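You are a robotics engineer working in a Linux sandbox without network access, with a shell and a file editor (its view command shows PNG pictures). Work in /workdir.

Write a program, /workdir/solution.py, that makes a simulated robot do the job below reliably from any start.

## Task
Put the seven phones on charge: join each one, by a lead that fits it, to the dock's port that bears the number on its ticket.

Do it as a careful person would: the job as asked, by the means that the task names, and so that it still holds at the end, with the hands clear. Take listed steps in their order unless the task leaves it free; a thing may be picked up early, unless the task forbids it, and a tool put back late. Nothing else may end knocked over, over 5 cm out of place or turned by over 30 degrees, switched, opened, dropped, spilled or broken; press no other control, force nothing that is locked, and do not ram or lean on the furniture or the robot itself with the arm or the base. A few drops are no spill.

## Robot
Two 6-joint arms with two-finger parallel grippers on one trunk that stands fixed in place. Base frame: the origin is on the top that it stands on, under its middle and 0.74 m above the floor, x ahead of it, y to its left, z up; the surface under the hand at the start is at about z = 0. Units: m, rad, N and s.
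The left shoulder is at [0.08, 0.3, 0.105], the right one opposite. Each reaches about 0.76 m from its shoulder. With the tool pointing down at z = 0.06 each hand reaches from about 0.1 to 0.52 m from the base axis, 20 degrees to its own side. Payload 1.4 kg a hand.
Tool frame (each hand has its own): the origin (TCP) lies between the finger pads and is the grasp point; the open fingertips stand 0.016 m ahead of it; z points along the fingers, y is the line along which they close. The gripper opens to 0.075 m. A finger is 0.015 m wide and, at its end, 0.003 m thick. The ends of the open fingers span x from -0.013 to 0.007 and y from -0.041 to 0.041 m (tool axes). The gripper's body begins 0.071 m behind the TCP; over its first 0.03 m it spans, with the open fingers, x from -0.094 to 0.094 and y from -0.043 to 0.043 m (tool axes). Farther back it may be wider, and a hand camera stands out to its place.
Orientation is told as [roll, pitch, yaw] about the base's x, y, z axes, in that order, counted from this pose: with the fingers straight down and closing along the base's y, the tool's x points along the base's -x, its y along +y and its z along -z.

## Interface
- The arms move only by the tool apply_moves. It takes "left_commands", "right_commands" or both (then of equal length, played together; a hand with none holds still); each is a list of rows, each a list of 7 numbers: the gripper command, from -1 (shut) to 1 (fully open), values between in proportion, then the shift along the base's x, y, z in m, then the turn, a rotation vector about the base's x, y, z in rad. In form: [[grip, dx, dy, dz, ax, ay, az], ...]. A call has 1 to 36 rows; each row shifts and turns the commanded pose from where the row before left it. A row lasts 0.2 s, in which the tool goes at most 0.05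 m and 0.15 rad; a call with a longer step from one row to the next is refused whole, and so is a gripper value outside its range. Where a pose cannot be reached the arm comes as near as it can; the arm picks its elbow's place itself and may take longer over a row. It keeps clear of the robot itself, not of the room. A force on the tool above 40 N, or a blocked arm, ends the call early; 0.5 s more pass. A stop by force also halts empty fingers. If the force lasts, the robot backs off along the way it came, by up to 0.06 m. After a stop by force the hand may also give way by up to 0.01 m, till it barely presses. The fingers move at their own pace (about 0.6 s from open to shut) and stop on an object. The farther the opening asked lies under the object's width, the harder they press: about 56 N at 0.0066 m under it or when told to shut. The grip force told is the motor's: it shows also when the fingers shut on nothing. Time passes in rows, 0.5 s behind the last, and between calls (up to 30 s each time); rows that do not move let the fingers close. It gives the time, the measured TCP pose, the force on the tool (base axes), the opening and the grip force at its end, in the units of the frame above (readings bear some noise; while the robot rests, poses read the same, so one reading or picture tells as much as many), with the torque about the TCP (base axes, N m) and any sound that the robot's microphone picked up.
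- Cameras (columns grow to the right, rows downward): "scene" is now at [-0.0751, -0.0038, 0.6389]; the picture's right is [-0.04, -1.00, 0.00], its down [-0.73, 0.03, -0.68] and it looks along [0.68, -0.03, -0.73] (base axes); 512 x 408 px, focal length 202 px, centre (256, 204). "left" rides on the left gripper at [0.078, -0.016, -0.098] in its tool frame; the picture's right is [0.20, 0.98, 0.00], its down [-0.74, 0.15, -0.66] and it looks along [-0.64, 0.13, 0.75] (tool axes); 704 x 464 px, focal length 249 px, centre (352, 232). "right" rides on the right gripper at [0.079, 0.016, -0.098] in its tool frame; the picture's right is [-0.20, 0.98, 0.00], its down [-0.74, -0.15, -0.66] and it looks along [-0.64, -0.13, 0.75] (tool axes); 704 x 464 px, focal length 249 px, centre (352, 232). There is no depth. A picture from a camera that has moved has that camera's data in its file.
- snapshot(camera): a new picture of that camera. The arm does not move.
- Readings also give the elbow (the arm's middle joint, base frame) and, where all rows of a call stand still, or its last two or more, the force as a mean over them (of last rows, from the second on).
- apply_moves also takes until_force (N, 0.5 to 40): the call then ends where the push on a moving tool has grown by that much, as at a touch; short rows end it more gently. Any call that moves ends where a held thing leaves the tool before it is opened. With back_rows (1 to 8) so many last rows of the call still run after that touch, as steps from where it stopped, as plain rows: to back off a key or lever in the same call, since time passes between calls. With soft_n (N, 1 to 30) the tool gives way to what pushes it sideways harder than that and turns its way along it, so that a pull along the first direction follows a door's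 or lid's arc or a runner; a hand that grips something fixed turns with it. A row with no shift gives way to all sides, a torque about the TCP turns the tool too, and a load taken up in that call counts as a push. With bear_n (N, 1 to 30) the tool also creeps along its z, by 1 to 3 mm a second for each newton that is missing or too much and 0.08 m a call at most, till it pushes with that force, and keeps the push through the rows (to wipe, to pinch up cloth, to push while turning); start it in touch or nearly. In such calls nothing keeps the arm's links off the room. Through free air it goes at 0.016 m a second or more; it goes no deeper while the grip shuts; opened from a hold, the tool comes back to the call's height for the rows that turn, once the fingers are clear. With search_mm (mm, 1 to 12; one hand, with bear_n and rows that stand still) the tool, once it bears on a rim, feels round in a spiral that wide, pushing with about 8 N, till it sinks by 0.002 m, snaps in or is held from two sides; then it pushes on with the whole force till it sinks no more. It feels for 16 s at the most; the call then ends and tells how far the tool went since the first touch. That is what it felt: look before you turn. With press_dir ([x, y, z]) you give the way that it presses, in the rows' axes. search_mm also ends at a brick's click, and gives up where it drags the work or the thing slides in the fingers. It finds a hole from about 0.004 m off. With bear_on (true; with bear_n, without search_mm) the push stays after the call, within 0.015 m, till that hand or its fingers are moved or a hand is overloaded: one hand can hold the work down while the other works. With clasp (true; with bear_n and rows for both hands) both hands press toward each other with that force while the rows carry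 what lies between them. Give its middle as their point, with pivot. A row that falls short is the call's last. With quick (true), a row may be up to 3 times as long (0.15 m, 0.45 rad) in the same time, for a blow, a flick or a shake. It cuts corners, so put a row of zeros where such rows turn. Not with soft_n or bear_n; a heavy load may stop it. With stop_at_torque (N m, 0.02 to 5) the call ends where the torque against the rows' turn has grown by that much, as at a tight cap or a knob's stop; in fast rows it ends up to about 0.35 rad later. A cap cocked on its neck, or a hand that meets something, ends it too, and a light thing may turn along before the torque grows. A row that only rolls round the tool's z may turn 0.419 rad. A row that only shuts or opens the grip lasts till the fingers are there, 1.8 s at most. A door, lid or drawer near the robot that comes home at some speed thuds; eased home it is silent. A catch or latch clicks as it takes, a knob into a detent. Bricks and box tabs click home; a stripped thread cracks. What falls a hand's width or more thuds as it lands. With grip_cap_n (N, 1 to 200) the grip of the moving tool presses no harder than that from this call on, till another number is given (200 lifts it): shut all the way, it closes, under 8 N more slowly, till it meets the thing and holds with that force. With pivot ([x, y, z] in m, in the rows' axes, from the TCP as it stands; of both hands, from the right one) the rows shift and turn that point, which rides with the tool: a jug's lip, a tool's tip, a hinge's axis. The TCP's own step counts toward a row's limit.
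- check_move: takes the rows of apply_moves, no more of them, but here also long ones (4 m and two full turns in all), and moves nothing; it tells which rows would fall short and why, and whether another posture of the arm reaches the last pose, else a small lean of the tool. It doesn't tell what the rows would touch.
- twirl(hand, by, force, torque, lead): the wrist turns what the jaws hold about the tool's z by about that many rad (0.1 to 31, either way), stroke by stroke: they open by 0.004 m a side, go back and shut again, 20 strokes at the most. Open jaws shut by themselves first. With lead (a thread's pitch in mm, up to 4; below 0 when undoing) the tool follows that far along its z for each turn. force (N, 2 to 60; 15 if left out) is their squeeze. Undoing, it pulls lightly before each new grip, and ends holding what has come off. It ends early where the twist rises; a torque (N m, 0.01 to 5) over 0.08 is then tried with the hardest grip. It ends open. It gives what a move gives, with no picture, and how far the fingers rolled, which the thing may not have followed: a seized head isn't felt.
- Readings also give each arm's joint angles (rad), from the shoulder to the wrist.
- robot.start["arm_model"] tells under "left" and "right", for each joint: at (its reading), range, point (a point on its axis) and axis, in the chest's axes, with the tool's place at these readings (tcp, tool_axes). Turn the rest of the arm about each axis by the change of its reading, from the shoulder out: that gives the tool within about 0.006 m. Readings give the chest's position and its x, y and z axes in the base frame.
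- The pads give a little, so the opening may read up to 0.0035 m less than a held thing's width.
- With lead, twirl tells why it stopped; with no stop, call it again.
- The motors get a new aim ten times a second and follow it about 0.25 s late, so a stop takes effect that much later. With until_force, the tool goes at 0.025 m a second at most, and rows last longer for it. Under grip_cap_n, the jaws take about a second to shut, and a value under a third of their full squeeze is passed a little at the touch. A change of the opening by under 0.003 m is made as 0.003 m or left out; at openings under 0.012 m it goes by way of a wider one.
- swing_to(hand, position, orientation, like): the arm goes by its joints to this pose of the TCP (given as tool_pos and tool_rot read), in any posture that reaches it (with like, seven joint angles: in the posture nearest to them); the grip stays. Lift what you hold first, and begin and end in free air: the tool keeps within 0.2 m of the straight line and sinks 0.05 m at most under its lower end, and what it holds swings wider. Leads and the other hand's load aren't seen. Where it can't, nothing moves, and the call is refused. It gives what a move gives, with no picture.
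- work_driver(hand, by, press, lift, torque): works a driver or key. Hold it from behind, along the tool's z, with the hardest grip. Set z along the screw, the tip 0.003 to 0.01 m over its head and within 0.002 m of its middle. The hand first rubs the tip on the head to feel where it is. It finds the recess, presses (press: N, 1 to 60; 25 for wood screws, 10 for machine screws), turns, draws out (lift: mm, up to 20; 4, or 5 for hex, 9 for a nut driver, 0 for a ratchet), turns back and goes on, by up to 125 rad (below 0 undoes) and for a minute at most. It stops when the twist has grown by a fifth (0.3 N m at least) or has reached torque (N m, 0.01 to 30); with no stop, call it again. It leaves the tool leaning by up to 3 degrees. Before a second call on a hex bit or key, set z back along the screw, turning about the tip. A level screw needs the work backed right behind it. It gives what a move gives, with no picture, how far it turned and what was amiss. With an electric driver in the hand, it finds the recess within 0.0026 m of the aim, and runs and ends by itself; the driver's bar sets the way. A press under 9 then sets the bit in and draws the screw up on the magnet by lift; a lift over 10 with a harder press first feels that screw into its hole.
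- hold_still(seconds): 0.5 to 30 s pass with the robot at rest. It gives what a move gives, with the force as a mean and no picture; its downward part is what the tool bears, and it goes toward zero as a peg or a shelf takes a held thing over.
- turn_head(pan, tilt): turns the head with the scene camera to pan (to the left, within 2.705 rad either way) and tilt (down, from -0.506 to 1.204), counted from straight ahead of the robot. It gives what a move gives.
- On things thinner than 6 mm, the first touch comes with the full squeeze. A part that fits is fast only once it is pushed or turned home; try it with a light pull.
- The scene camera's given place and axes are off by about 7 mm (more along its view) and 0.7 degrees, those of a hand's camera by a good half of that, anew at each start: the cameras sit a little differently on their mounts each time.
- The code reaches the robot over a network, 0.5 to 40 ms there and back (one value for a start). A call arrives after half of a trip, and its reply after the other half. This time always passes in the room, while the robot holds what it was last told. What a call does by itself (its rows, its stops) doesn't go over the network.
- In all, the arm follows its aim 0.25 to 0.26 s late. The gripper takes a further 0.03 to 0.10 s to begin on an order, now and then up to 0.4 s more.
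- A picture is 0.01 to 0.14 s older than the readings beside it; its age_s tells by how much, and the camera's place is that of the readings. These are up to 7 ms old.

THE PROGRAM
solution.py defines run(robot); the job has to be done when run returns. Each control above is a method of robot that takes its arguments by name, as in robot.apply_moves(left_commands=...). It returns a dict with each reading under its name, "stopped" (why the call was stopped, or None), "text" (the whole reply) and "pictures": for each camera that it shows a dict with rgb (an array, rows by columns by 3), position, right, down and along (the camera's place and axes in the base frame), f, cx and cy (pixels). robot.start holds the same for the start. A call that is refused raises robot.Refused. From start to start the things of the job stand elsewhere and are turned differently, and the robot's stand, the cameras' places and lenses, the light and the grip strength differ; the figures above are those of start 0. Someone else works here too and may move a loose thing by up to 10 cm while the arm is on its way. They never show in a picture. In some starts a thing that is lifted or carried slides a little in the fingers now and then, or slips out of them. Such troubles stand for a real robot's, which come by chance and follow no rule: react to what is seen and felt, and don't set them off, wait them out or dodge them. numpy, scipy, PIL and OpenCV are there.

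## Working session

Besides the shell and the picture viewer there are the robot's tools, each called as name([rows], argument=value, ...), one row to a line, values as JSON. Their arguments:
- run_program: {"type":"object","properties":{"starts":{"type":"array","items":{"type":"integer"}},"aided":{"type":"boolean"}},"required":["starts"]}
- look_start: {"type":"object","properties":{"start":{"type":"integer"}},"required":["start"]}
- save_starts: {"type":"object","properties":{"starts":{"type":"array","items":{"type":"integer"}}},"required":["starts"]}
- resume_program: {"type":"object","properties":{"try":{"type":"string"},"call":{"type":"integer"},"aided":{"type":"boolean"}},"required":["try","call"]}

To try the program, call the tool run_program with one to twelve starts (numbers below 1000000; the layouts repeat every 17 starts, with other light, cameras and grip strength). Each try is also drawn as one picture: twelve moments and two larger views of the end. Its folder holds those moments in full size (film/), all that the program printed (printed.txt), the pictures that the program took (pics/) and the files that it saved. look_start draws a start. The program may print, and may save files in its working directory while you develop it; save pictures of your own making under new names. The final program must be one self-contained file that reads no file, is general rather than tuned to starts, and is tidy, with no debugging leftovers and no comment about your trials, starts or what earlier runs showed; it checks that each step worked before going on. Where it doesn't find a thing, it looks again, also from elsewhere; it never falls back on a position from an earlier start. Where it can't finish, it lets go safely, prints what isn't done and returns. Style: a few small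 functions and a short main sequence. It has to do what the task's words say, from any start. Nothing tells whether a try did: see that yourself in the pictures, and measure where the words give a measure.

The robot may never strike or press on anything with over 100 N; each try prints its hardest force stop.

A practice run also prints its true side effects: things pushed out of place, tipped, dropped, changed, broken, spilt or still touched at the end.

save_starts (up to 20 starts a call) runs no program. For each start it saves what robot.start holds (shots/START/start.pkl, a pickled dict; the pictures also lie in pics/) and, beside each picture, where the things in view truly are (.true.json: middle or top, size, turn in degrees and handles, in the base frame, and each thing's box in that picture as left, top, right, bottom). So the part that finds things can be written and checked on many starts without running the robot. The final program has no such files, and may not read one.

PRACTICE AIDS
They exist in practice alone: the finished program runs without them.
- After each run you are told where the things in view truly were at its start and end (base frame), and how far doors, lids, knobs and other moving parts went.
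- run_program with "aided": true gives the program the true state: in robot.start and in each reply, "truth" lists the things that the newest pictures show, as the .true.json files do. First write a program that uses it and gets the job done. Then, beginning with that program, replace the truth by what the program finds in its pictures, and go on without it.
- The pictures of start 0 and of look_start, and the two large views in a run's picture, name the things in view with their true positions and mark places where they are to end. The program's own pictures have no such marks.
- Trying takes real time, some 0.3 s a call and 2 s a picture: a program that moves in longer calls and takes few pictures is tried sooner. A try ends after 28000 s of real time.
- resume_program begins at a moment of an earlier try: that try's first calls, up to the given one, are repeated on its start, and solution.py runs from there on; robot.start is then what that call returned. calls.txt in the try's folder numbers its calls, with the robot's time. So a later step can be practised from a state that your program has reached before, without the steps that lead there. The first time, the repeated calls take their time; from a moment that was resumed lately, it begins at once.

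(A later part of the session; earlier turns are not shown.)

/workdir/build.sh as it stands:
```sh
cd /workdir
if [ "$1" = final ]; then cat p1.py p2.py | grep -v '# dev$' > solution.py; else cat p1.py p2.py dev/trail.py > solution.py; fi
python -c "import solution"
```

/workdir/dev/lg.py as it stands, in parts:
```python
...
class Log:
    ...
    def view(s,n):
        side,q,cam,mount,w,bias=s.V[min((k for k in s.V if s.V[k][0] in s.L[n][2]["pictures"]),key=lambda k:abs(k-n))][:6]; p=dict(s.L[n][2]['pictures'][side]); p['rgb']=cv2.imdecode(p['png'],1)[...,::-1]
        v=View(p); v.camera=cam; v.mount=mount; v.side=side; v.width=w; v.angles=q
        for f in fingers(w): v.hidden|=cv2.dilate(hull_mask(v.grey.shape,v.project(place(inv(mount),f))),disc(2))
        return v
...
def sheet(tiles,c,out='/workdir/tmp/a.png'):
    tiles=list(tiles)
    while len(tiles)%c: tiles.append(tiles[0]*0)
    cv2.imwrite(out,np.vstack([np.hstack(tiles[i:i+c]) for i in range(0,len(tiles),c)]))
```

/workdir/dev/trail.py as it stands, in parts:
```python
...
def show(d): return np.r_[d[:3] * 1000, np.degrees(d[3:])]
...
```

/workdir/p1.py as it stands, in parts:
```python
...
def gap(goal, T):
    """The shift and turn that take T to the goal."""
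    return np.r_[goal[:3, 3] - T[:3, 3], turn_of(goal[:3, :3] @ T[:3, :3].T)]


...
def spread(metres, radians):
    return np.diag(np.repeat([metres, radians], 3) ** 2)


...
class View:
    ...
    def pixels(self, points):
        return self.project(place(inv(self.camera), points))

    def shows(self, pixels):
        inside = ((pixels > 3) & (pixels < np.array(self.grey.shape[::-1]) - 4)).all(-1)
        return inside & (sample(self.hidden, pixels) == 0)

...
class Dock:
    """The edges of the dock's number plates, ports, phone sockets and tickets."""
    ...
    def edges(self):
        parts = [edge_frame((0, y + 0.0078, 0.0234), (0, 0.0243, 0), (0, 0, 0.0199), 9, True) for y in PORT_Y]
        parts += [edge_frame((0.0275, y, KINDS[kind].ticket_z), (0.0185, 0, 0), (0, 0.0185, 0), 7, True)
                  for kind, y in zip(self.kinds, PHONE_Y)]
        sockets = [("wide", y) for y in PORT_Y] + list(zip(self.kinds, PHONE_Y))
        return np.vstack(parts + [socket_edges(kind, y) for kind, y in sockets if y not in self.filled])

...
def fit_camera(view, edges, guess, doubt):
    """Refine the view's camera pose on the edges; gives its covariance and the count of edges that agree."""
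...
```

```bash
cd /workdir && cat dev/trail.py dev/lg.py dev/x1.py tmp/an.py; ls runs; df -h . | tail -1
```

```text
import os, sys, pickle, time  # dev
sys.path.insert(0, '/workdir/dev')
from rec import Rec
np.set_printoptions(suppress=True, linewidth=220, precision=1)
G = {}
def recorded(robot):
    G['r'] = Rec(robot); G['f'] = open('views.pkl', 'wb'); G['t'] = 0; G['d'] = []
    return G['r']
def note(*a):
    if 'r' not in G: return
    G['t'] = getattr(G['r'], '__dict__').get('last', {}).get('t', G['t'])
    print(G['r'].n, f"{G['t']:.0f}s", *[' '.join(str(x).split()).replace('[ ', '[').replace(' ]', ']') if isinstance(x, np.ndarray) else x for x in a], flush=True)
def show(d): return np.r_[d[:3] * 1000, np.degrees(d[3:])]
def flat(T): return np.rint(np.r_[T[:2, 3] * 1000, np.degrees(heading(T))]).astype(int)
def keep(arm, view):
    if 'f' in G: pickle.dump((G['r'].n, arm.side, view.angles, view.camera, arm.mount, arm.width, arm.bias), G['f']); G['f'].flush()
def focus(plug): G['plug'] = plug
def truth_of(colour, wide):
    for t in G['r'].last.get('truth') or []:
        w = t['name'].split()
        if w[-1] == 'plug' and w[0] == colour and (w[1] == 'wide') == wide:
            k = KINDS[w[1]]
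            return pose(t['centre'], (0, 0, np.radians(t['yaw'] + 90))) @ pose(turn=(0, np.radians(90 - t['tilt']), 0)) @ shift((k.length - k.pin) / 2)
def true_dock(): return shift(0.4582, np.median(G['d'] or [0]))
def off(seen):
    T = truth_of(seen.colour, seen.kind == 'wide') if 'r' in G else None
    if T is None: return ''
    if 'plug' not in G: G['d'].append(T[1, 3] - seen.pose[1, 3])
    d = inv(T) @ true_dock() @ seen.pose
    return np.r_[d[:2, 3] * 1000, np.degrees(heading(d))]
def true_gap(mouth):
    p = G['plug']; T = truth_of(p.colour, p.kind == 'wide')
    return None if T is None else show(gap(inv(true_dock()) @ T @ shift(KINDS[p.kind].pin), mouth))
def restore(robot, d, n):
    import re
    robot = recorded(robot); first = pickle.load(open(f'/workdir/runs/{d}/log.pkl', 'rb'))[2]
    for p in first['pictures'].values(): p['rgb'] = cv2.imdecode(p['png'], 1)[..., ::-1]
    robot.start = first; job = Job(robot); r = robot.hold_still(seconds=0.5)
    for arm in job.arms: arm.read(r)
    text = open(f'/workdir/runs/{d}/printed.txt').read()
    x, y, a = map(float, re.search(r'dock \[(.*?)\]', text).group(1).split()); job.dock.pose = pose((x * MM, y * MM, 0), (0, 0, 0.025 * round(np.radians(a) / 0.025)))
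    job.dock.kinds = ['slim', 'slim', 'round', 'slim', 'slim', 'round', 'slim']; job.ports = PORT_Y[[1, 0, 4, 2, 6, 5, 7]]
    G['d'] = [round((y + 10) / 100) * 0.1 - 0.0103]
    with open(f'/workdir/runs/{d}/views.pkl', 'rb') as f:
        while True:
            try: r = pickle.load(f)
            except Exception: break
            if r[0] <= n:
                arm = job.arms[r[1] == 'right']; arm.mount, arm.bias = r[4], r[6]; arm.doubt = np.diag([0.005] * 6 + [0.002] * 3) ** 2
    for arm in job.arms: arm.opening = 0 if arm.width < 0.016 else arm.width
    h = [l for l in text.split('\n') if ' held ' in l and int(l.split()[0]) <= n]
    if h:
        v = np.array(re.search(r'\[(.*?)\]', h[-1]).group(1).split(), float); G['held'] = DOWN @ pose(v[:3] * (MM, 0, MM), (0, np.radians(v[4]), 0))
    return robot, job
def extra(r): return [l for l in r['text'].split('\n') if not l.startswith(('t:', 'left_', 'right_', 'chest', 'head', 'left joints', 'right joints', 'stops so'))]
import sys,pickle; sys.path.insert(0,'/workdir/dev'); sys.path.insert(0,'/workdir')
from rec import load
import solution as S
from solution import *
class Log:
    def __init__(s,d):
        s.L=load(f'/workdir/runs/{d}/log.pkl',False); s.V={}; s.text=open(f'/workdir/runs/{d}/printed.txt').read().split('\n')
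        with open(f'/workdir/runs/{d}/views.pkl','rb') as f:
            while True:
                try: r=pickle.load(f)
                except Exception: break
                s.V[r[0]]=r[1:]
    def view(s,n):
        side,q,cam,mount,w,bias=s.V[min((k for k in s.V if s.V[k][0] in s.L[n][2]["pictures"]),key=lambda k:abs(k-n))][:6]; p=dict(s.L[n][2]['pictures'][side]); p['rgb']=cv2.imdecode(p['png'],1)[...,::-1]
        v=View(p); v.camera=cam; v.mount=mount; v.side=side; v.width=w; v.angles=q
        for f in fingers(w): v.hidden|=cv2.dilate(hull_mask(v.grey.shape,v.project(place(inv(mount),f))),disc(2))
        return v
    def true(s,n,colour,wide):
        for t in s.L[n][2].get('truth') or []:
            w=t['name'].split()
            if w[-1]=='plug' and w[0]==colour and (w[1]=='wide')==wide:
                k=KINDS[w[1]]
                return pose(t['centre'],(0,0,np.radians(t['yaw']+90)))@pose(turn=(0,np.radians(90-t['tilt']),0))@shift((k.length-k.pin)/2)
    def jobs(s):
        for part in '\n'.join(s.text).split(' == ')[1:]:
            L=part.split('\n'); yield L[0].split()[:2],L
def crop(v,centre,r=(40,35),k=4,txt=''):
    x,y=np.int32(centre); im=np.pad(v.rgb,((200,200),(200,200),(0,0)))[200+y-r[1]:200+y+r[1],200+x-r[0]:200+x+r[0]]
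    im=cv2.resize(np.uint8(255*(im/255)**.7),None,fx=k,fy=k,interpolation=cv2.INTER_CUBIC)[...,::-1].copy()
    cv2.putText(im,txt,(3,14),0,.5,(0,255,255),1); return im
def sheet(tiles,c,out='/workdir/tmp/a.png'):
    tiles=list(tiles)
    while len(tiles)%c: tiles.append(tiles[0]*0)
    cv2.imwrite(out,np.vstack([np.hstack(tiles[i:i+c]) for i in range(0,len(tiles),c)]))
class Touch:
    def __init__(s, arm, pin, socket):
        s.arm, s.pin, s.socket, s.aim = arm, pin, socket, arm.angles
        s.J = arm.chain.forward(arm.angles + arm.bias[:6], pin)[1]
    def go(s, *steps, rest=0, n=2):
        rows = []
        for f, x, y, z in steps:
            new = s.aim + s.J[0] * f / STIFFNESS + solve(s.J, MM * np.array([x, y, z, 0, 0, 0]))
            for a, b in zip(np.linspace(s.aim, new, n + 1), np.linspace(s.aim, new, n + 1)[1:]):
                rows.append([-1, *map(float, gap(s.arm.chain.forward(b)[0], s.arm.chain.forward(a)[0]))])
            s.aim = new
        r = s.arm.robot.apply_moves(**{s.arm.side + '_commands': rows + [[-1, 0, 0, 0, 0, 0, 0]] * rest}); s.arm.read(r); s.r = r
        s.arm.look(); t = true_gap(s.socket); q = solve(s.J.T, STIFFNESS * (s.aim - s.arm.angles))
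        note(steps[0] if len(steps) == 1 else '..', show(gap(s.arm.tool() @ s.pin, s.socket)), 'T', None if t is None else t[[0, 1, 2, 4]], 'F', np.array(r[s.arm.side + '_wrist_force']), 'spring', q[:3], *[e[:40] for e in extra(r)])
def run(robot):
    robot, job = restore(robot, '011_start13', 38); arm = job.arms[0]; plug = job.wide['grey']; focus(plug)
    socket = socket_pose('wide', -0.044); pin = G['held'] @ shift(0.009 + 0.0023, 0.0005, 0.0012)
    def front(y, z):
        for x in (-0.012, -0.007, -0.004, -0.002):
            arm.move(shift(x, y * MM, z * MM) @ socket @ inv(pin)); arm.look()
        return Touch(arm, pin, socket)
    t = front(0, 4); t.go((0, 2, 0, 0)); t.go((2, 0, 0, 0))
    for i in range(8): t.go((0, 0, 0, -0.8))
    for d in (4, -8, 4): t.go((0, 0, d, 0))
    for d in (4, -6, 3): t.go((0, 0, 0, d))
    t.go((-2, -6, 0, 0))
    t = front(5, 0); t.go((0, 2, 0, 0)); t.go((2, 0, 0, 0))
    for i in range(7): t.go((0, 0, -1.2, 0))
    f = 2
    while f < 22 and not arm.snapped and not arm.stopped: t.go((2, 0, 0, 0)); f += 2
    t.go((-f, 6, 0, 0))
    print('\n' * 3000)
import re,sys,glob,numpy as np
np.set_printoptions(precision=1,suppress=True,linewidth=200)
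def arrs(l): return [np.array(x.replace(',',' ').split(),float) for x in re.findall(r'\[([-\d\. ,e]+)\]',l)]
def f(a): return '['+' '.join(f'{x:.1f}' for x in a)+']'
for d in sorted(glob.glob(f'runs/{sys.argv[1]}_start*')):
    print(d)
    for part in open(d+'/printed.txt').read().split(' == ')[1:]:
        L=part.split('\n'); E=[]; out=[]; last=None; pushed=False; n=0; held=''
        for l in L:
            if ' held ' in l: held=f(arrs(l)[0][[0,2]])+' w'+l.split('width')[1].replace('0.0','').replace(' tip z ',' z')
            if ' line ' in l:
                a=arrs(l); n+=1; last=a
                if len(a)>1 and not pushed and a[1][0]<-1: E.append(a[1]-a[0])
            if ' push 2 ' in l: pushed=True; out.append(f(last[-1][[0,1,2,4,5]])+('' if len(last)>1 else 'e'))
        if n: print(' '.join(L[0].split()[:2]),L[0].split("('")[1][0],held,'err',f(np.mean(E,0)[[0,1,2,4,5]]) if E else '-',n,len(out),*out[:1],*(['..',out[-1]] if len(out)>1 and 'SEATED' in part else []),'OK' if 'SEATED' in part else 'x')
002_start1
003_start0
004_start0
004_start12
004_start13
004_start9
005_start0
007_start0
007_start13
007_start9
008_start0
008_start12
008_start13
008_start9
009_start0
010_start0
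010_start12
010_start13
010_start9
011_start0
011_start12
011_start13
011_start9
012_start13
013_start13
014_start13
/dev/vda        252G  5.7G   76G   7% /
```

```bash
cd /workdir && cat dev/rec.py; cat tmp/an2.py; cat tmp/t8.py; cat tmp/m.py; ls runs/011_start13 runs/014_start13; cat runs/014_start13/printed.txt | head -60; python tmp/an.py 011
```

```text
import pickle, time, numpy as np
class Rec:
    """Wraps the robot and logs every call, without pixels."""
    def __init__(s,robot):
        s._r=robot; s.start=robot.start; s.Refused=robot.Refused; s._f=open('log.pkl','wb'); s.n=0
        s._dump('start',{},robot.start)
    def _dump(s,name,k,r):
        rr={a:b for a,b in r.items() if a!='pictures'}
        rr['pictures']={c:{a:b for a,b in p.items() if a!='rgb'} for c,p in r.get('pictures',{}).items()}
        import cv2
        for c,p in r.get('pictures',{}).items():
            rr['pictures'][c]['png']=cv2.imencode('.png',p['rgb'][...,::-1],[cv2.IMWRITE_PNG_COMPRESSION,1])[1]
        rr['wall']=time.time()
        pickle.dump((name,k,rr),s._f); s._f.flush()
    def __getattr__(s,name):
        def f(*a,**k):
            r=getattr(s._r,name)(*a,**k); s.n+=1; s._dump(name,k,r); s.last=r; return r
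        return f
def load(path,decode=True):
    import cv2
    L=[]
    with open(path,'rb') as f:
        while True:
            try: L.append(pickle.load(f))
            except Exception: break
    if decode:
        for n,k,r in L:
            for c,p in r.get('pictures',{}).items():
                if 'png' in p: p['rgb']=np.ascontiguousarray(cv2.imdecode(p.pop('png'),1)[...,::-1])
    return L
import re,sys,glob,numpy as np
def arrs(l): return [np.array(x.replace(',',' ').split(),float) for x in re.findall(r'\[([-\d\. ,e]+)\]',l)]
def f(a): return '['+' '.join(f'{x:.1f}' for x in a)+']'
for d in sorted(glob.glob(f'runs/{sys.argv[1]}_start*')):
    for part in open(d+'/printed.txt').read().split(' == ')[1:]:
        L=part.split('\n'); last=None; cur=None; k=0
        for l in L+[' line []']:
            if ' line ' in l:
                if cur and len(last)>1 and np.abs(last[1][:3]).max()<2.1 and np.abs(last[1][1:3]).max()<1.3 and k<2: print(d[14:],*L[0].split()[:2],f(last[1][[0,1,2,4,5]]),'r%.0f'%last[0][3],*cur); k+=1
                last=arrs(l); cur=None
            if ' push ' in l:
                a=arrs(l); cur=(cur or ['#'+l.split()[0]])+[f"{a[0][0]:.1f}/{-a[1][0]:.0f}"+('*' if 'True' in l else '')]
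import sys,re; sys.path.insert(0,'dev')
from lg import *
A=pickle.load(open('tmp/t7.pkl','rb')); tiles=[]
for s,n,c,H,V,E in A:
    if E is None or abs(E[5])>1: continue
    k=KINDS[c[1]]; M=inv(V[0].mount)@H; ims=[]
    for v in V[:2]+V[3:]:
        p=sample(v.rgb,v.project(place(M,grid(0,span(11,-11,.25),span(16,-16,.25)).swapaxes(0,1)))); ims.append(np.uint8(255*np.clip(p/255,0,1)**.6))
    im=np.hstack(ims+[ims[0][:,:4]*0])[...,::-1].copy(); eye=inv(M)[:3,3]
    for P in place(pose(E[:3],E[3:]),[(-.0005,0,k.height/2),(-k.length,0,k.height/2),(-k.length,0,-k.height/2)]):
        z=(eye+(P-eye)*eye[0]/(eye[0]-P[0]))[2]; r=int(round((16-z*1000)*4))
        for x in (0,89,178): cv2.line(im,(x,r),(x+10,r),(0,255,0),1)
    cv2.putText(im,f'{s} {n} {c[0]}',(3,12),0,.4,(0,255,255),1); tiles.append(im)
sheet(tiles,6)
import sys, cv2, numpy as np
# m.py out cols scale files...
out,c,s=sys.argv[1],int(sys.argv[2]),float(sys.argv[3])
ims=[]
for f in sys.argv[4:]:
    im=cv2.imread(f)
    if im.shape[:2]==(464,704): im=im[::-1,::-1].copy()
    im=cv2.resize(im,None,fx=s,fy=s,interpolation=cv2.INTER_CUBIC if s>=1 else cv2.INTER_AREA)
    cv2.putText(im,f.split('/')[-1],(5,20),0,0.6,(0,255,255),1); ims.append(im)
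H=max(i.shape[0] for i in ims); W=max(i.shape[1] for i in ims)
ims=[np.pad(i,((0,H-i.shape[0]),(0,W-i.shape[1]),(0,0))) for i in ims]
while len(ims)%c: ims.append(np.zeros_like(ims[0]))
cv2.imwrite(out,np.vstack([np.hstack(ims[i:i+c]) for i in range(0,len(ims),c)]))
runs/011_start13:
calls.txt
film
film.png
log.pkl
pics
printed.txt
solution.py
views.pkl

runs/014_start13:
calls.txt
film
film.png
log.pkl
pics
printed.txt
solution.py
views.pkl
3 0s   look left 323 [0.4 0.9 -1.3 0.1 -0. 0.1]
5 0s   look left 326 [-1. -1.2 0.5 -0.1 -0.1 -0.2]
7 0s   look left 345 [-0.1 -0.2 0.2 -0. -0.1 0.]
9 0s   look left 323 [0.2 0. -0.1 0. -0.1 0.]
11 0s   look left 332 [-0.2 -0.4 -0.3 0. -0. -0.]
11 0s (0, 2, 0, 0) [-0.1 1.7 1.8 -0.2 0.4 0.3] T [-0.7 1.3 1.3 0.] F [0.6 -0.9 -0.8] spring [1.4 -2.1 0.4]
13 0s   look left 326 [-0.5 -0. 0. -0. 0. -0.1]
13 0s (2, 0, 0, 0) [0.4 1. 1. -0.1 0.6 -0.] T [0.3 1.3 -0. 1.] F [-2.7 1.5 -1.1] spring [0.3 0.4 -0.1]
15 0s   look left 328 [0. 0.1 -0. 0. 0. -0.]
15 0s (0, 0, 0, -0.8) [1. 0.5 1. -0.1 0.6 -0.] T [0.3 0.3 -0. 1.] F [-0.4 0.1 0.9] spring [-0.8 1.7 -0.9]
17 0s   look left 331 [-0. -0.1 0.1 -0. -0. 0.]
17 0s (0, 0, 0, -0.8) [1.1 0.5 1. -0.1 0.5 -0.] T [0.3 0.3 -0. 1.] F [-3. 0.4 -0.1] spring [-1.1 2. -1.3]
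19 0s   look left 329 [0.1 0.1 -0. 0. 0. -0.]
19 0s (0, 0, 0, -0.8) [1. 0.5 1. -0.1 0.5 -0.] T [0.3 0.3 -0. 1.] F [-1.9 0.6 1.1] spring [-1.2 2.3 -1.9]
21 0s   look left 329 [-0.1 -0.1 0. -0. -0. 0.]
21 0s (0, 0, 0, -0.8) [1.1 0.6 0.9 -0.1 0.5 -0.] T [0.3 0.3 -0. 1.] F [-2.2 0.8 1.5] spring [-1.5 2.6 -2.5]
23 0s   look left 323 [-0. 0.1 -0. 0. 0. -0.]
23 0s (0, 0, 0, -0.8) [1.1 0.4 0.9 -0.1 0.4 -0.] T [1.3 0.3 -0. 1.] F [-2.1 0.1 2.] spring [-1.1 2.4 -2.7]
25 0s   look left 322 [-0. 0.1 0.1 -0. -0. 0.]
25 0s (0, 0, 0, -0.8) [1.4 0.3 0.9 -0.2 0.4 -0.] T [1.3 0.3 -0. 1.] F [-1.8 -0.3 1.3] spring [-1.4 2.7 -3.1]
27 0s   look left 317 [-0. -0. 0.1 -0. -0. 0.]
27 0s (0, 0, 0, -0.8) [1.6 0.2 0.9 -0.2 0.3 -0.] T [1.3 0.3 -0. 1.] F [-1.2 0.5 2.4] spring [-1.3 2.6 -3.3]
29 0s   look left 319 [-0.1 0.1 0.1 0. 0. -0.]
29 0s (0, 0, 0, -0.8) [1.5 0.2 0.9 -0.2 0.3 -0.] T [1.3 0.3 -0. 1.] F [-3.3 0.3 4.] spring [-1.3 2.8 -3.7]
31 0s   look left 316 [0. -0.4 -0.2 -0. -0. 0.]
31 0s (0, 0, 4, 0) [1.8 0.2 0.9 -0.4 -0. -0.1] T [1.3 0.3 -0. 1.] F [-3. -1.7 1.9] spring [-2.5 6.4 -3.7]
33 0s   look left 323 [0.2 0.6 -0.1 0.1 -0. 0.1]
33 0s (0, 0, -8, 0) [2. -0.2 0.8 0.4 -0.2 0.2] T [1.3 0.3 0.3 0.] F [-4.6 2.9 1.] spring [2. -1.2 -2.3]
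35 0s   look left 317 [-0.3 -0.4 -0.2 0. 0. -0.1]
35 0s (0, 0, 4, 0) [1.8 -0. 0.9 0.2 -0.4 0.1] T [1.3 0.3 0.3 0.] F [-2.5 -1.9 3.4] spring [1. 2.3 -2.4]
37 0s   look left 318 [0. -0.2 -0.3 -0. 0. 0.]
37 0s (0, 0, 0, 4) [1.9 -0. 0.9 0.2 -0.4 0.1] T [1.3 0.3 0.3 0.] F [-4. 0.8 0.2] spring [1.7 0.8 0.3]
39 0s   look left 320 [0.1 0. 0.4 -0. -0.1 0.]
39 0s (0, 0, 0, -6) [2.1 -0.1 0.7 0.1 -0.5 0.2] T [1.3 0.3 0.3 0.] F [-3.6 -0.4 2.8] spring [0.6 2.8 -3.5]
41 0s   look left 314 [-0.2 0.1 -0. -0. 0. -0.1]
41 0s (0, 0, 0, 3) [1.9 -0.2 0.8 0.1 -0.4 0.1] T [1.3 0.3 0.3 0.] F [-3.6 -0.2 2.] spring [1.2 1.4 -1.5]
43 0s   look left 333 [2.1 1.5 -0.2 0. -0.1 0.3]
43 0s (-2, -6, 0, 0) [0.2 0.1 0.9 -0.2 -0.3 0.2] T [0.3 0.3 0.3 0.] F [1.9 -1.7 1.2] spring [-6.2 5.8 -2.7]
45 0s   look left 323 [-0.3 -0.2 -0.2 0. 0. -0.]
47 0s   look left 320 [-1.3 -0.7 -0.1 -0. 0.1 -0.2]
49 0s   look left 323 [0.1 -0.1 0.6 -0.1 -0.1 0.]
51 0s   look left 322 [-0.1 -0.3 -0.1 -0. -0. 0.]
53 0s   look left 321 [0.1 -0.1 -0. -0. -0. 0.]
53 0s (0, 2, 0, 0) [-1.5 6. -2.6 0.3 0.2 0.2] T [-1.7 6.3 -3. 1.] F [-1.2 0.4 -0.4] spring [2. -1.4 0.7]
55 0s   look left 323 [-0.7 0.1 -0.4 0.1 0.1 -0.2]
55 0s (2, 0, 0, 0) [0.1 5.1 -1.5 0.2 -0.2 0.] T [-0.7 5.3 -1.7 0.] F [-4.4 3. 0.9] spring [3.6 -1.6 0.9]
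57 0s   look left 323 [0.1 -0.1 -0.1 -0.1 0. 0.1]
57 0s (0, 0, -1.2, 0) [0.1 5.2 -1.5 0.2 -0.1 0.] T [-0.7 5.3 -1.7 0.] F [-2.5 0. -1.4] spring [4.8 -4. 1.2]
59 0s   look left 326 [0.1 0.1 0.1 0. -0. 0.]
59 0s (0, 0, -1.2, 0) [0.1 5.1 -1.6 0.2 -0.1 0.1] T [-0.7 5.3 -1.7 0.] F [-2.8 1.3 -1.] spring [5.6 -5.5 1.5]
61 0s   look left 322 [0.3 0.2 -0.1 -0. -0. 0.1]
61 0s (0, 0, -1.2, 0) [0.1 5.1 -1.5 0.3 0. 0.2] T [-0.7 5.3 -2. 1.] F [-3. 1.2 0.4] spring [5.5 -5.7 1.]
63 0s   look left 322 [0.2 0.3 0. -0. 0. 0.1]
63 0s (0, 0, -1.2, 0) [0.1 5.1 -1.5 0.3 0.1 0.2] T [-0.7 5.3 -2. 1.] F [-2.9 1.9 0.] spring [5.5 -6.1 0.8]
65 0s   look left 326 [0.3 0.3 0. 0. -0. 0.]
65 0s (0, 0, -1.2, 0) [0.1 4.7 -1.7 0.5 0.2 0.3] T [-0.7 4.3 -2. 1.] F [-3.6 2.2 -0.4] spring [5.5 -6.1 0.7]
67 0s   look left 318 [0.5 0.5 -0.1 0. 0. 0.1]
67 0s (0, 0, -1.2, 0) [0.1 4.5 -1.7 0.6 0.1 0.4] T [-0.7 4.3 -2. 1.] F [-3.6 2.9 0.] spring [6.4 -6.6 0.9]
69 0s   look left 327 [-0.2 -0.1 -0. 0. 0. -0.1]
69 0s (0, 0, -1.2, 0) [0.1 4.5 -1.7 0.6 0.1 0.4] T [-0.7 4.3 -2. 1.] F [-2.8 1.2 -0.7] spring [7.5 -9. 1.3]
runs/011_start0
grey wide l [17.1 -30.4] w 148 z034 err [0.3 0.2 1.3 -0.5 -0.9] 56 3 [0.3 1.4 1.1 -2.0 0.0] x
red wide l [18.5 -31.5] w 148 z034 err [-0.2 1.5 1.4 -0.7 1.4] 8 1 [-0.7 2.3 0.9 -2.0 3.0] OK
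blue wide l [18.0 -30.9] w 148 z032 err [0.5 1.1 0.4 0.1 0.9] 8 1 [-0.7 0.7 0.6 -1.0 1.0] OK
green wide r [15.9 -29.9] w 148 z037 err - 5 1 [-1.1 0.0 -0.6 -0.3 0.4]e OK
yellow wide r [16.6 -30.3] w 148 z037 err - 34 5 [-1.1 -0.6 0.1 -1.3 -1.5]e x
white wide l [14.0 -29.9] w 148 z05 err [4.5 2.3 4.3 -2.3 3.0] 70 0 x
yellow wide r [17.3 -31.0] w 148 z036 err [-0.2 0.2 0.8 -0.3 0.2] 6 1 [-1.7 0.1 0.6 -1.0 -1.0] OK
grey wide l [14.5 -29.1] w 148 z041 err [1.8 0.4 1.1 3.0 -0.7] 70 0 x
white wide l [15.8 -29.0] w 148 z031 err [0.8 0.4 0.6 -0.7 -0.1] 10 1 [0.3 0.4 0.3 0.0 0.0] OK
black wide r [15.4 -30.0] w 151 z041 err [0.8 -1.6 11.5 -16.4 -2.1] 43 4 [-0.9 -0.2 14.4 -21.0 -2.0] x
black slim r [13.3 -28.1] w 112 z037 err [0.4 0.4 0.9 -0.3 0.8] 66 2 [-1.2 0.6 1.0 -1.0 1.0] x
grey round r [7.6 -26.3] w 078 z069 err [-35.6 1.0 -1.3 1.5 179.3] 23 1 [-36.1 -0.4 -1.5 0.1 178.7] OK
white slim l [11.1 -27.2] w 112 z045 err [1.3 0.5 2.5 1.3 -0.3] 21 1 [-0.2 -0.4 1.7 3.0 1.0] OK
runs/011_start12
blue wide l [16.5 -30.3] w 148 z036 err [-0.1 0.6 0.9 -0.8 -0.1] 41 5 [-0.7 0.9 0.6 -1.0 1.0] x
red wide l [16.8 -29.3] w 148 z028 err [1.0 0.7 0.1 -0.4 -0.3] 6 1 [-0.7 -0.4 0.6 -1.0 0.0] OK
black wide r [17.5 -30.8] w 147 z035 err [-0.6 0.8 1.8 -0.4 1.2] 9 1 [-0.7 1.9 1.6 -1.0 1.0] OK
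green wide r [17.8 -31.2] w 147 z037 err - 5 1 [0.0 0.4 0.5 0.2 0.0]e OK
grey wide r [16.7 -31.0] w 15 z039 err [-0.4 1.6 1.9 -0.9 2.3] 55 3 [-1.7 1.9 2.2 -3.0 1.0] x
white wide l [14.4 -29.8] w 15 z047 err [-1.4 0.4 2.4 -1.0 -0.9] 5 1 [-1.7 0.6 1.6 -1.0 0.0] OK
grey wide r [16.5 -30.1] w 15 z036 err [-7.1 0.9 10.0 -14.3 0.8] 40 4 [-7.3 1.6 10.6 -15.0 0.0] x
yellow wide r [16.2 -29.6] w 148 z033 err - 6 1 [-1.2 -0.3 -0.8 -0.7 -1.4]e OK
grey wide r [17.6 -31.0] w 15 z036 err [-6.3 1.2 10.3 -13.2 1.1] 50 3 [-5.3 1.6 10.8 -15.0 0.0] x
yellow round r [9.9 -26.9] w 081 z06 err - 7 1 [-0.3 -0.1 -0.3 -0.6 -0.5]e OK
blue slim r [13.1 -26.8] w 111 z028 err [1.5 1.1 0.0 0.4 1.7] 70 0 x
white slim l [14.4 -27.0] w 112 z022 err [1.0 0.7 -0.0 0.1 0.1] 42 5 [-0.2 0.9 -0.2 -1.0 1.0] x
white slim l [13.9 -28.1] w 111 z034 err [1.3 1.3 0.5 0.1 1.1] 70 0 x
blue slim r [10.2 -29.5] w 112 z067 err [1.1 -0.3 -0.2 4.3 -0.7] 56 2 [-0.2 0.1 -0.1 3.0 -2.0] x
white slim l [14.4 -27.8] w 111 z029 err [0.8 -0.3 0.5 -1.0 -1.2] 36 5 [-0.2 -0.4 -0.2 -1.0 0.0] x
runs/011_start13
grey wide l [17.1 -30.4] w 147 z033 err [2.3 0.5 0.8 -0.2 0.0] 65 1 [1.3 0.9 0.9 -2.0 1.0] x
green wide r [17.0 -30.3] w 147 z034 err - 8 1 [-1.1 -0.1 0.0 -0.7 -1.1]e OK
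yellow wide r [16.7 -29.9] w 147 z033 err [0.2 0.7 0.3 0.2 0.4] 47 3 [-0.7 1.3 0.9 -2.0 -1.0] x
black wide r [15.7 -29.8] w 147 z039 err [0.6 0.8 1.6 -0.3 0.9] 20 1 [-0.7 0.6 2.4 -1.0 0.0] OK
white wide l [15.8 -30.2] w 147 z039 err [1.5 1.5 1.7 -0.4 1.1] 67 1 [0.3 1.0 -0.0 1.0 -2.0] OK
red wide l [16.6 -29.9] w 147 z035 err [-0.6 0.8 1.0 0.1 -0.4] 5 1 [-0.7 0.6 0.3 0.0 0.0] OK
grey wide l [16.7 -30.9] w 147 z041 err [-0.5 1.4 0.2 6.4 1.0] 13 2 [-0.8 1.2 0.8 5.0 2.0] .. [-0.7 1.6 2.5 2.0 0.0] OK
yellow wide r [15.3 -29.1] w 147 z037 err [1.8 1.3 0.9 -0.3 1.2] 42 5 [1.3 1.6 0.6 -1.0 0.0] x
yellow round r [8.4 -26.1] w 08 z061 err - 70 0 x
runs/011_start9
grey wide r [18.6 -31.7] w 149 z034 err [6.2 -5.7 0.1 0.4 -2.8] 48 3 [0.3 -2.1 -0.2 1.0 -2.0] x
green wide r [14.8 -30.8] w 147 z051 err - 70 0 x
black wide r [16.8 -32.0] w 148 z048 err [-9.6 0.1 3.1 -0.7 -0.2] 61 1 [-10.7 0.5 4.1 -2.0 0.0] x
blue wide r [15.8 -31.8] w 148 z053 err [8.1 0.5 0.4 -0.1 -1.4] 70 0 x
red wide l [16.9 -30.1] w 148 z034 err [-0.2 1.0 0.9 0.2 0.4] 12 1 [-0.7 0.8 0.3 0.0 1.0] OK
grey wide r [16.3 -30.8] w 151 z043 err [-10.3 3.8 15.4 -23.1 2.1] 29 5 [-10.2 3.8 15.4 -24.0 1.0] x
green wide r [13.3 -29.1] w 149 z048 err - 34 5 [-0.8 0.8 -0.1 -0.9 0.2]e x
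black wide r [15.3 -28.6] w 147 z032 err [5.4 -1.0 0.3 -0.4 0.7] 38 4 [3.3 0.2 2.0 -3.0 -1.0] x
blue wide r [16.2 -30.8] w 148 z045 err [-8.9 -1.5 2.1 7.1 1.0] 47 3 [-8.8 0.2 2.5 6.0 -1.0] x
grey wide r [16.4 -28.7] w 149 z025 err [-4.1 0.1 7.6 -11.2 -0.5] 49 4 [-5.1 0.2 6.9 -12.0 -1.0] x
green wide r [16.3 -30.6] w 148 z042 err - 42 5 [0.2 0.2 0.4 -0.8 0.9]e x
green slim r [13.2 -27.5] w 112 z033 err - 5 1 [-0.9 0.8 -0.1 0.3 2.7]e OK
white slim l [12.6 -27.5] w 112 z037 err [0.4 0.7 0.8 0.7 -0.5] 61 1 [-0.2 -0.5 0.1 2.0 0.0] x
red slim l [12.1 -28.0] w 112 z043 err [-0.8 0.4 2.6 0.4 -0.3] 19 1 [-1.2 0.5 1.4 0.0 0.0] OK
white slim l [12.8 -27.6] w 112 z036 err [-0.1 0.8 0.2 0.9 -0.0] 42 1 [-1.2 0.5 -1.2 4.0 0.0] OK
```

View /workdir/start0/pics/000_scene.png

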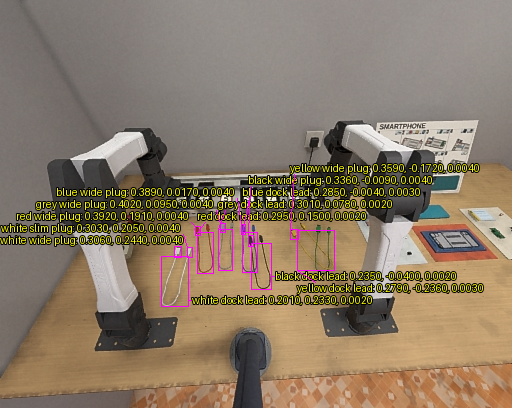

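```bash
cd /workdir && bash build.sh && cat > tmp/u1.py <<'E'
import sys; sys.path.insert(0,'dev')
from lg import *
L=Log('011_start9')
print('\n'.join(l for l in L.text[:130] if 'look' in l or 'mount' in l or 'dock' in l))
tiles=[]
ns=[n for n in list(range(17,25))+list(range(181,192)) if L.L[n][2]['pictures']]
print(ns)
d=Dock(); d.kinds=['slim', 'slim', 'round', 'slim', 'slim', 'round', 'slim']
for n in ns[:2]+ns[3:7]:
    v=L.view(n); im=np.uint8(255*(v.rgb/255)**.7)[...,::-1].copy()
    for p in v.pixels(d.edges()[:,:3]): cv2.circle(im,tuple(np.int32(np.clip(p,-1e4,1e4))),0,(0,255,0),-1)
    cv2.putText(im,f'{n} {n in L.V}',(3,14),0,.5,(0,255,255),1); tiles.append(im)
sheet(tiles,2)
E
python tmp/u1.py
```

```text
3 4s dock [450 -120 0]
15 14s mount left [-1.9 -2.4 1.5 -0. 0. 0.]
15 14s   look left 341 [-10.5 -10.8 0.3 -0. 0.4 -0.]
15 14s   look left 383 [-1. 0. 0.8 -0. -0. 0.]
15 14s   look left 365 [-0.1 -0.6 0.5 -0.1 0.1 -0.]
15 14s   look left 279 [0.2 -0.5 0.6 -0.1 0.1 -0.]
24 34s mount right [-1.1 -0.2 2.6 0. -0. -0.]
24 34s   look right 174 [-6.2 -0.8 -9.2 -6.7 1.6 1.4]
24 34s   look right 60 [-2.3 -1.8 3. 0.1 0.1 -0.]
24 34s   look right 104 [2. 1.9 0.2 0.1 0.2 -0.]
24 34s   look right 77 [-1. 0.5 -0.3 0. 0. -0.]
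33 34s mount left [-1.9 -2.5 1.5 -0. 0. 0.]
33 34s   look left 418 [-0.3 0.5 -0.3 -0. 0. 0.]
33 34s   look left 415 [0. 0. -0.1 0. -0. -0.]
33 34s   look left 363 [0.4 -0.3 0.8 -0. 0. 0.]
33 34s   look left 298 [0.4 -0.4 1.1 -0.1 0.1 -0.1]
45 102s mount right [-1.1 -0.2 2.6 0. -0. -0.]
45 102s   look right 208 [8.9 -4.9 -4.9 -1.3 0.7 -1.8]
[18, 20, 22, 24, 181, 183, 186, 188, 190]
```

View /workdir/tmp/a.png

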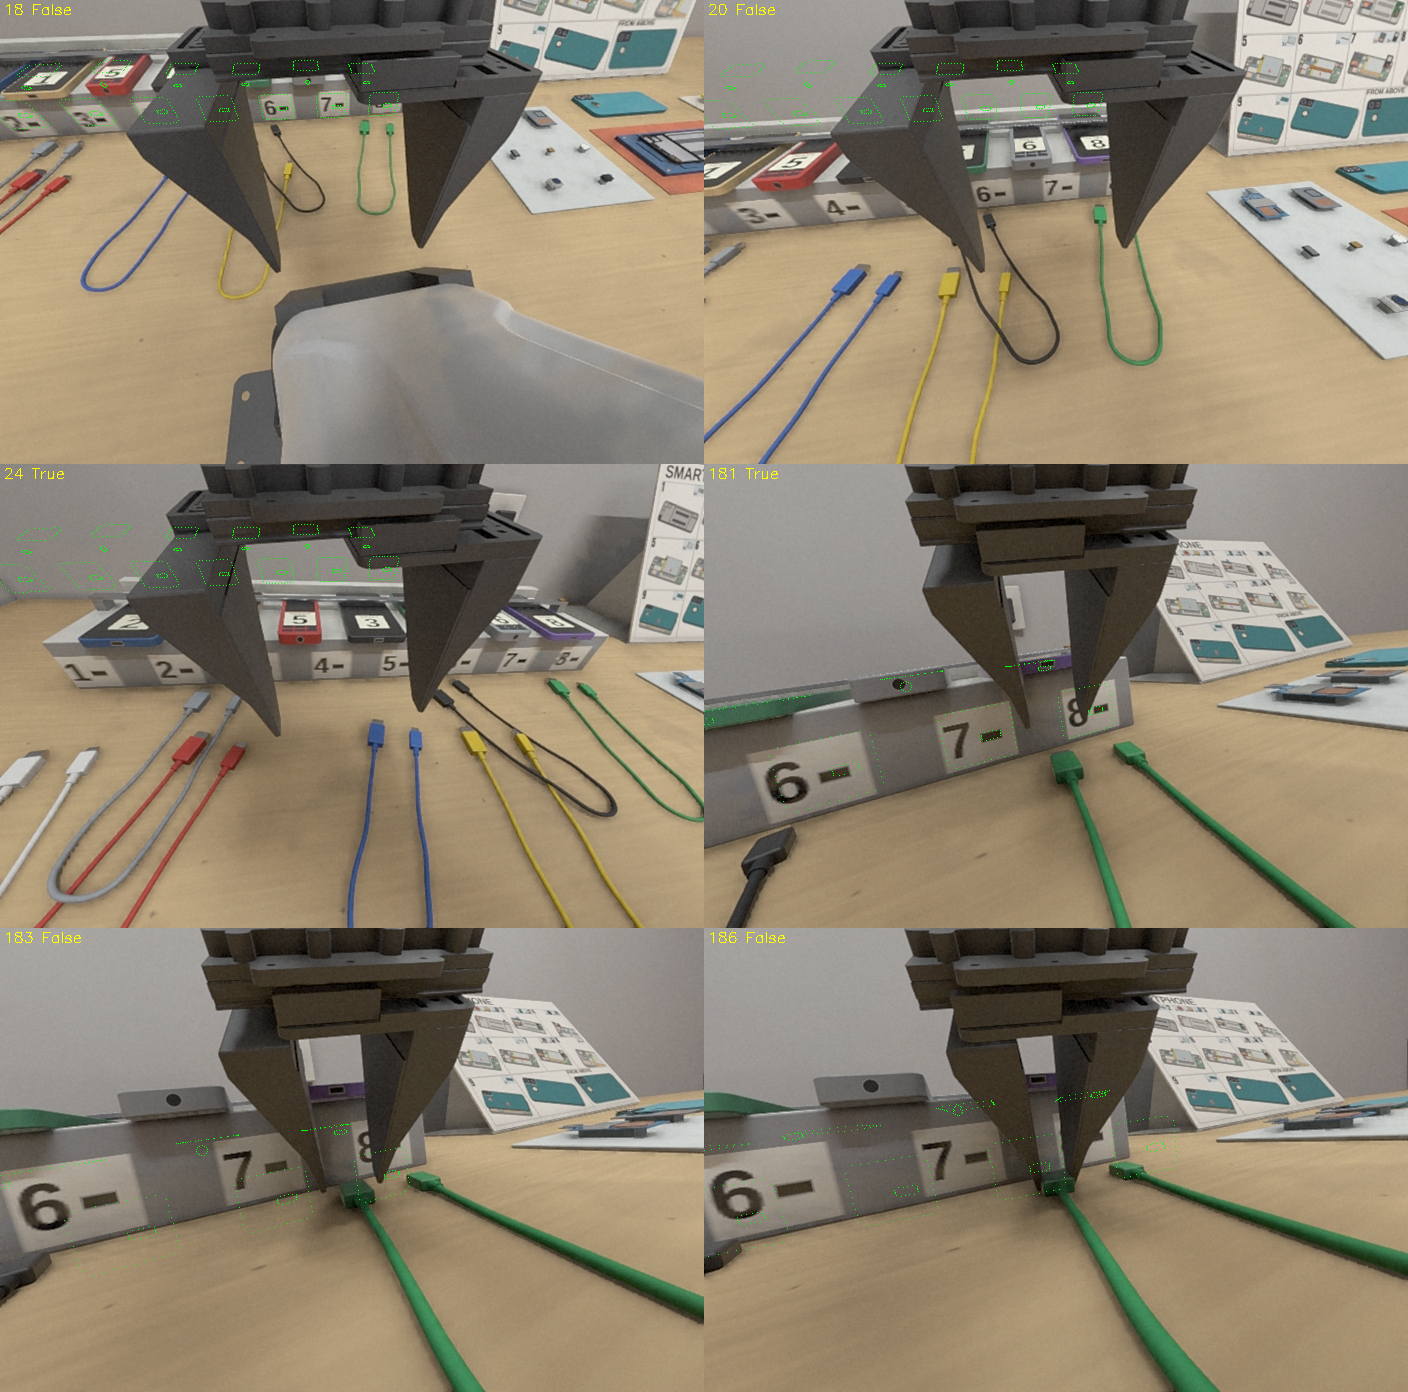

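```bash
cd /workdir && cat > tmp/u2.py <<'E'
import sys; sys.path.insert(0,'dev')
from lg import *
d=Dock(); d.kinds=['slim', 'slim', 'round', 'slim', 'slim', 'round', 'slim']
L=Log('011_start9')
for side in ('right','left'):
  ns=[n for n in L.V if L.V[n][0]==side and n>60 and side in L.L[n][2]['pictures']]
  for n in ([181] if side=='right' else [])+ns[::len(ns)//7]:
    v=L.view(n); c0=v.camera; f0=v.focal; out=[]
    for k in (0.94,0.96,0.98,1,1.02,1.04,1.06):
        v.focal=f0*k; v.camera=c0
        for _ in range(3): a=fit_camera(v,d.edges(),v.camera,spread(0.02,0.05))[1]
        out.append(int(a))
        if k==1: g=show(gap(v.camera,c0))
    print(side,n,round(f0,1),out,g,v.shows(v.pixels(d.edges()[:,:3])).sum())
E
python tmp/u2.py
```

```text
right 181 249.0 [168, 162, 171, 179, 183, 178, 168] [11.4  0.3 -1.7  0.5  0.4 -0.6] 229
right 62 249.0 [98, 142, 163, 155, 311, 146, 106] [-0.4 -2.3  0.5  0.1  0.1  0.3] 416
right 262 249.0 [95, 79, 93, 93, 190, 109, 76] [ -5.8  12.5 -14.7  -0.8  -5.2  -3.1] 248
right 444 249.0 [172, 211, 329, 337, 340, 335, 332] [ 0.   0.   0.2 -0.   0.1 -0. ] 474
right 623 249.0 [102, 120, 123, 128, 122, 103, 102] [-1.5 -0.9 -5.4  0.1 -1.8  0.2] 353
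right 912 249.0 [123, 124, 114, 116, 113, 111, 93] [ -3.  -10.9  -4.8   1.1  -1.1   1.2] 581
right 1135 249.0 [117, 326, 334, 337, 327, 322, 324] [-0.  -0.  -0.3  0.  -0.1  0. ] 476
right 1351 249.0 [181, 192, 196, 196, 194, 191, 186] [ 0.1  0.2  0.5 -0.   0.2 -0. ] 255
right 1904 249.0 [435, 450, 464, 468, 472, 474, 463] [-0.4 -0.1 -0.2  0.  -0.1  0. ] 528
left 643 249.0 [360, 365, 371, 380, 376, 364, 356] [-0.6  0.3 -1.1 -0.  -0.2 -0. ] 390
left 1443 249.0 [199, 188, 183, 187, 185, 174, 163] [-0.9 -1.5  0.2  0.1  0.   0.3] 260
left 1576 249.0 [216, 224, 234, 237, 235, 219, 212] [-0.  -0.1  0.1  0.   0.   0. ] 287
left 1621 249.0 [215, 223, 227, 234, 235, 227, 216] [ 0.2  0.4  0.1 -0.   0.1 -0.1] 284
left 1667 249.0 [221, 227, 232, 238, 235, 230, 218] [-0.3 -0.5  0.2  0.   0.   0.1] 287
left 1729 249.0 [283, 289, 302, 310, 308, 306, 295] [ 0.   0.   0.1 -0.   0.  -0. ] 370
left 1793 249.0 [200, 199, 209, 212, 207, 200, 198] [-0.2 -0.3  0.2  0.   0.   0.1] 277
left 1838 249.0 [193, 196, 203, 207, 205, 200, 199] [-0.1 -0.2 -0.1  0.  -0.   0. ] 281
```

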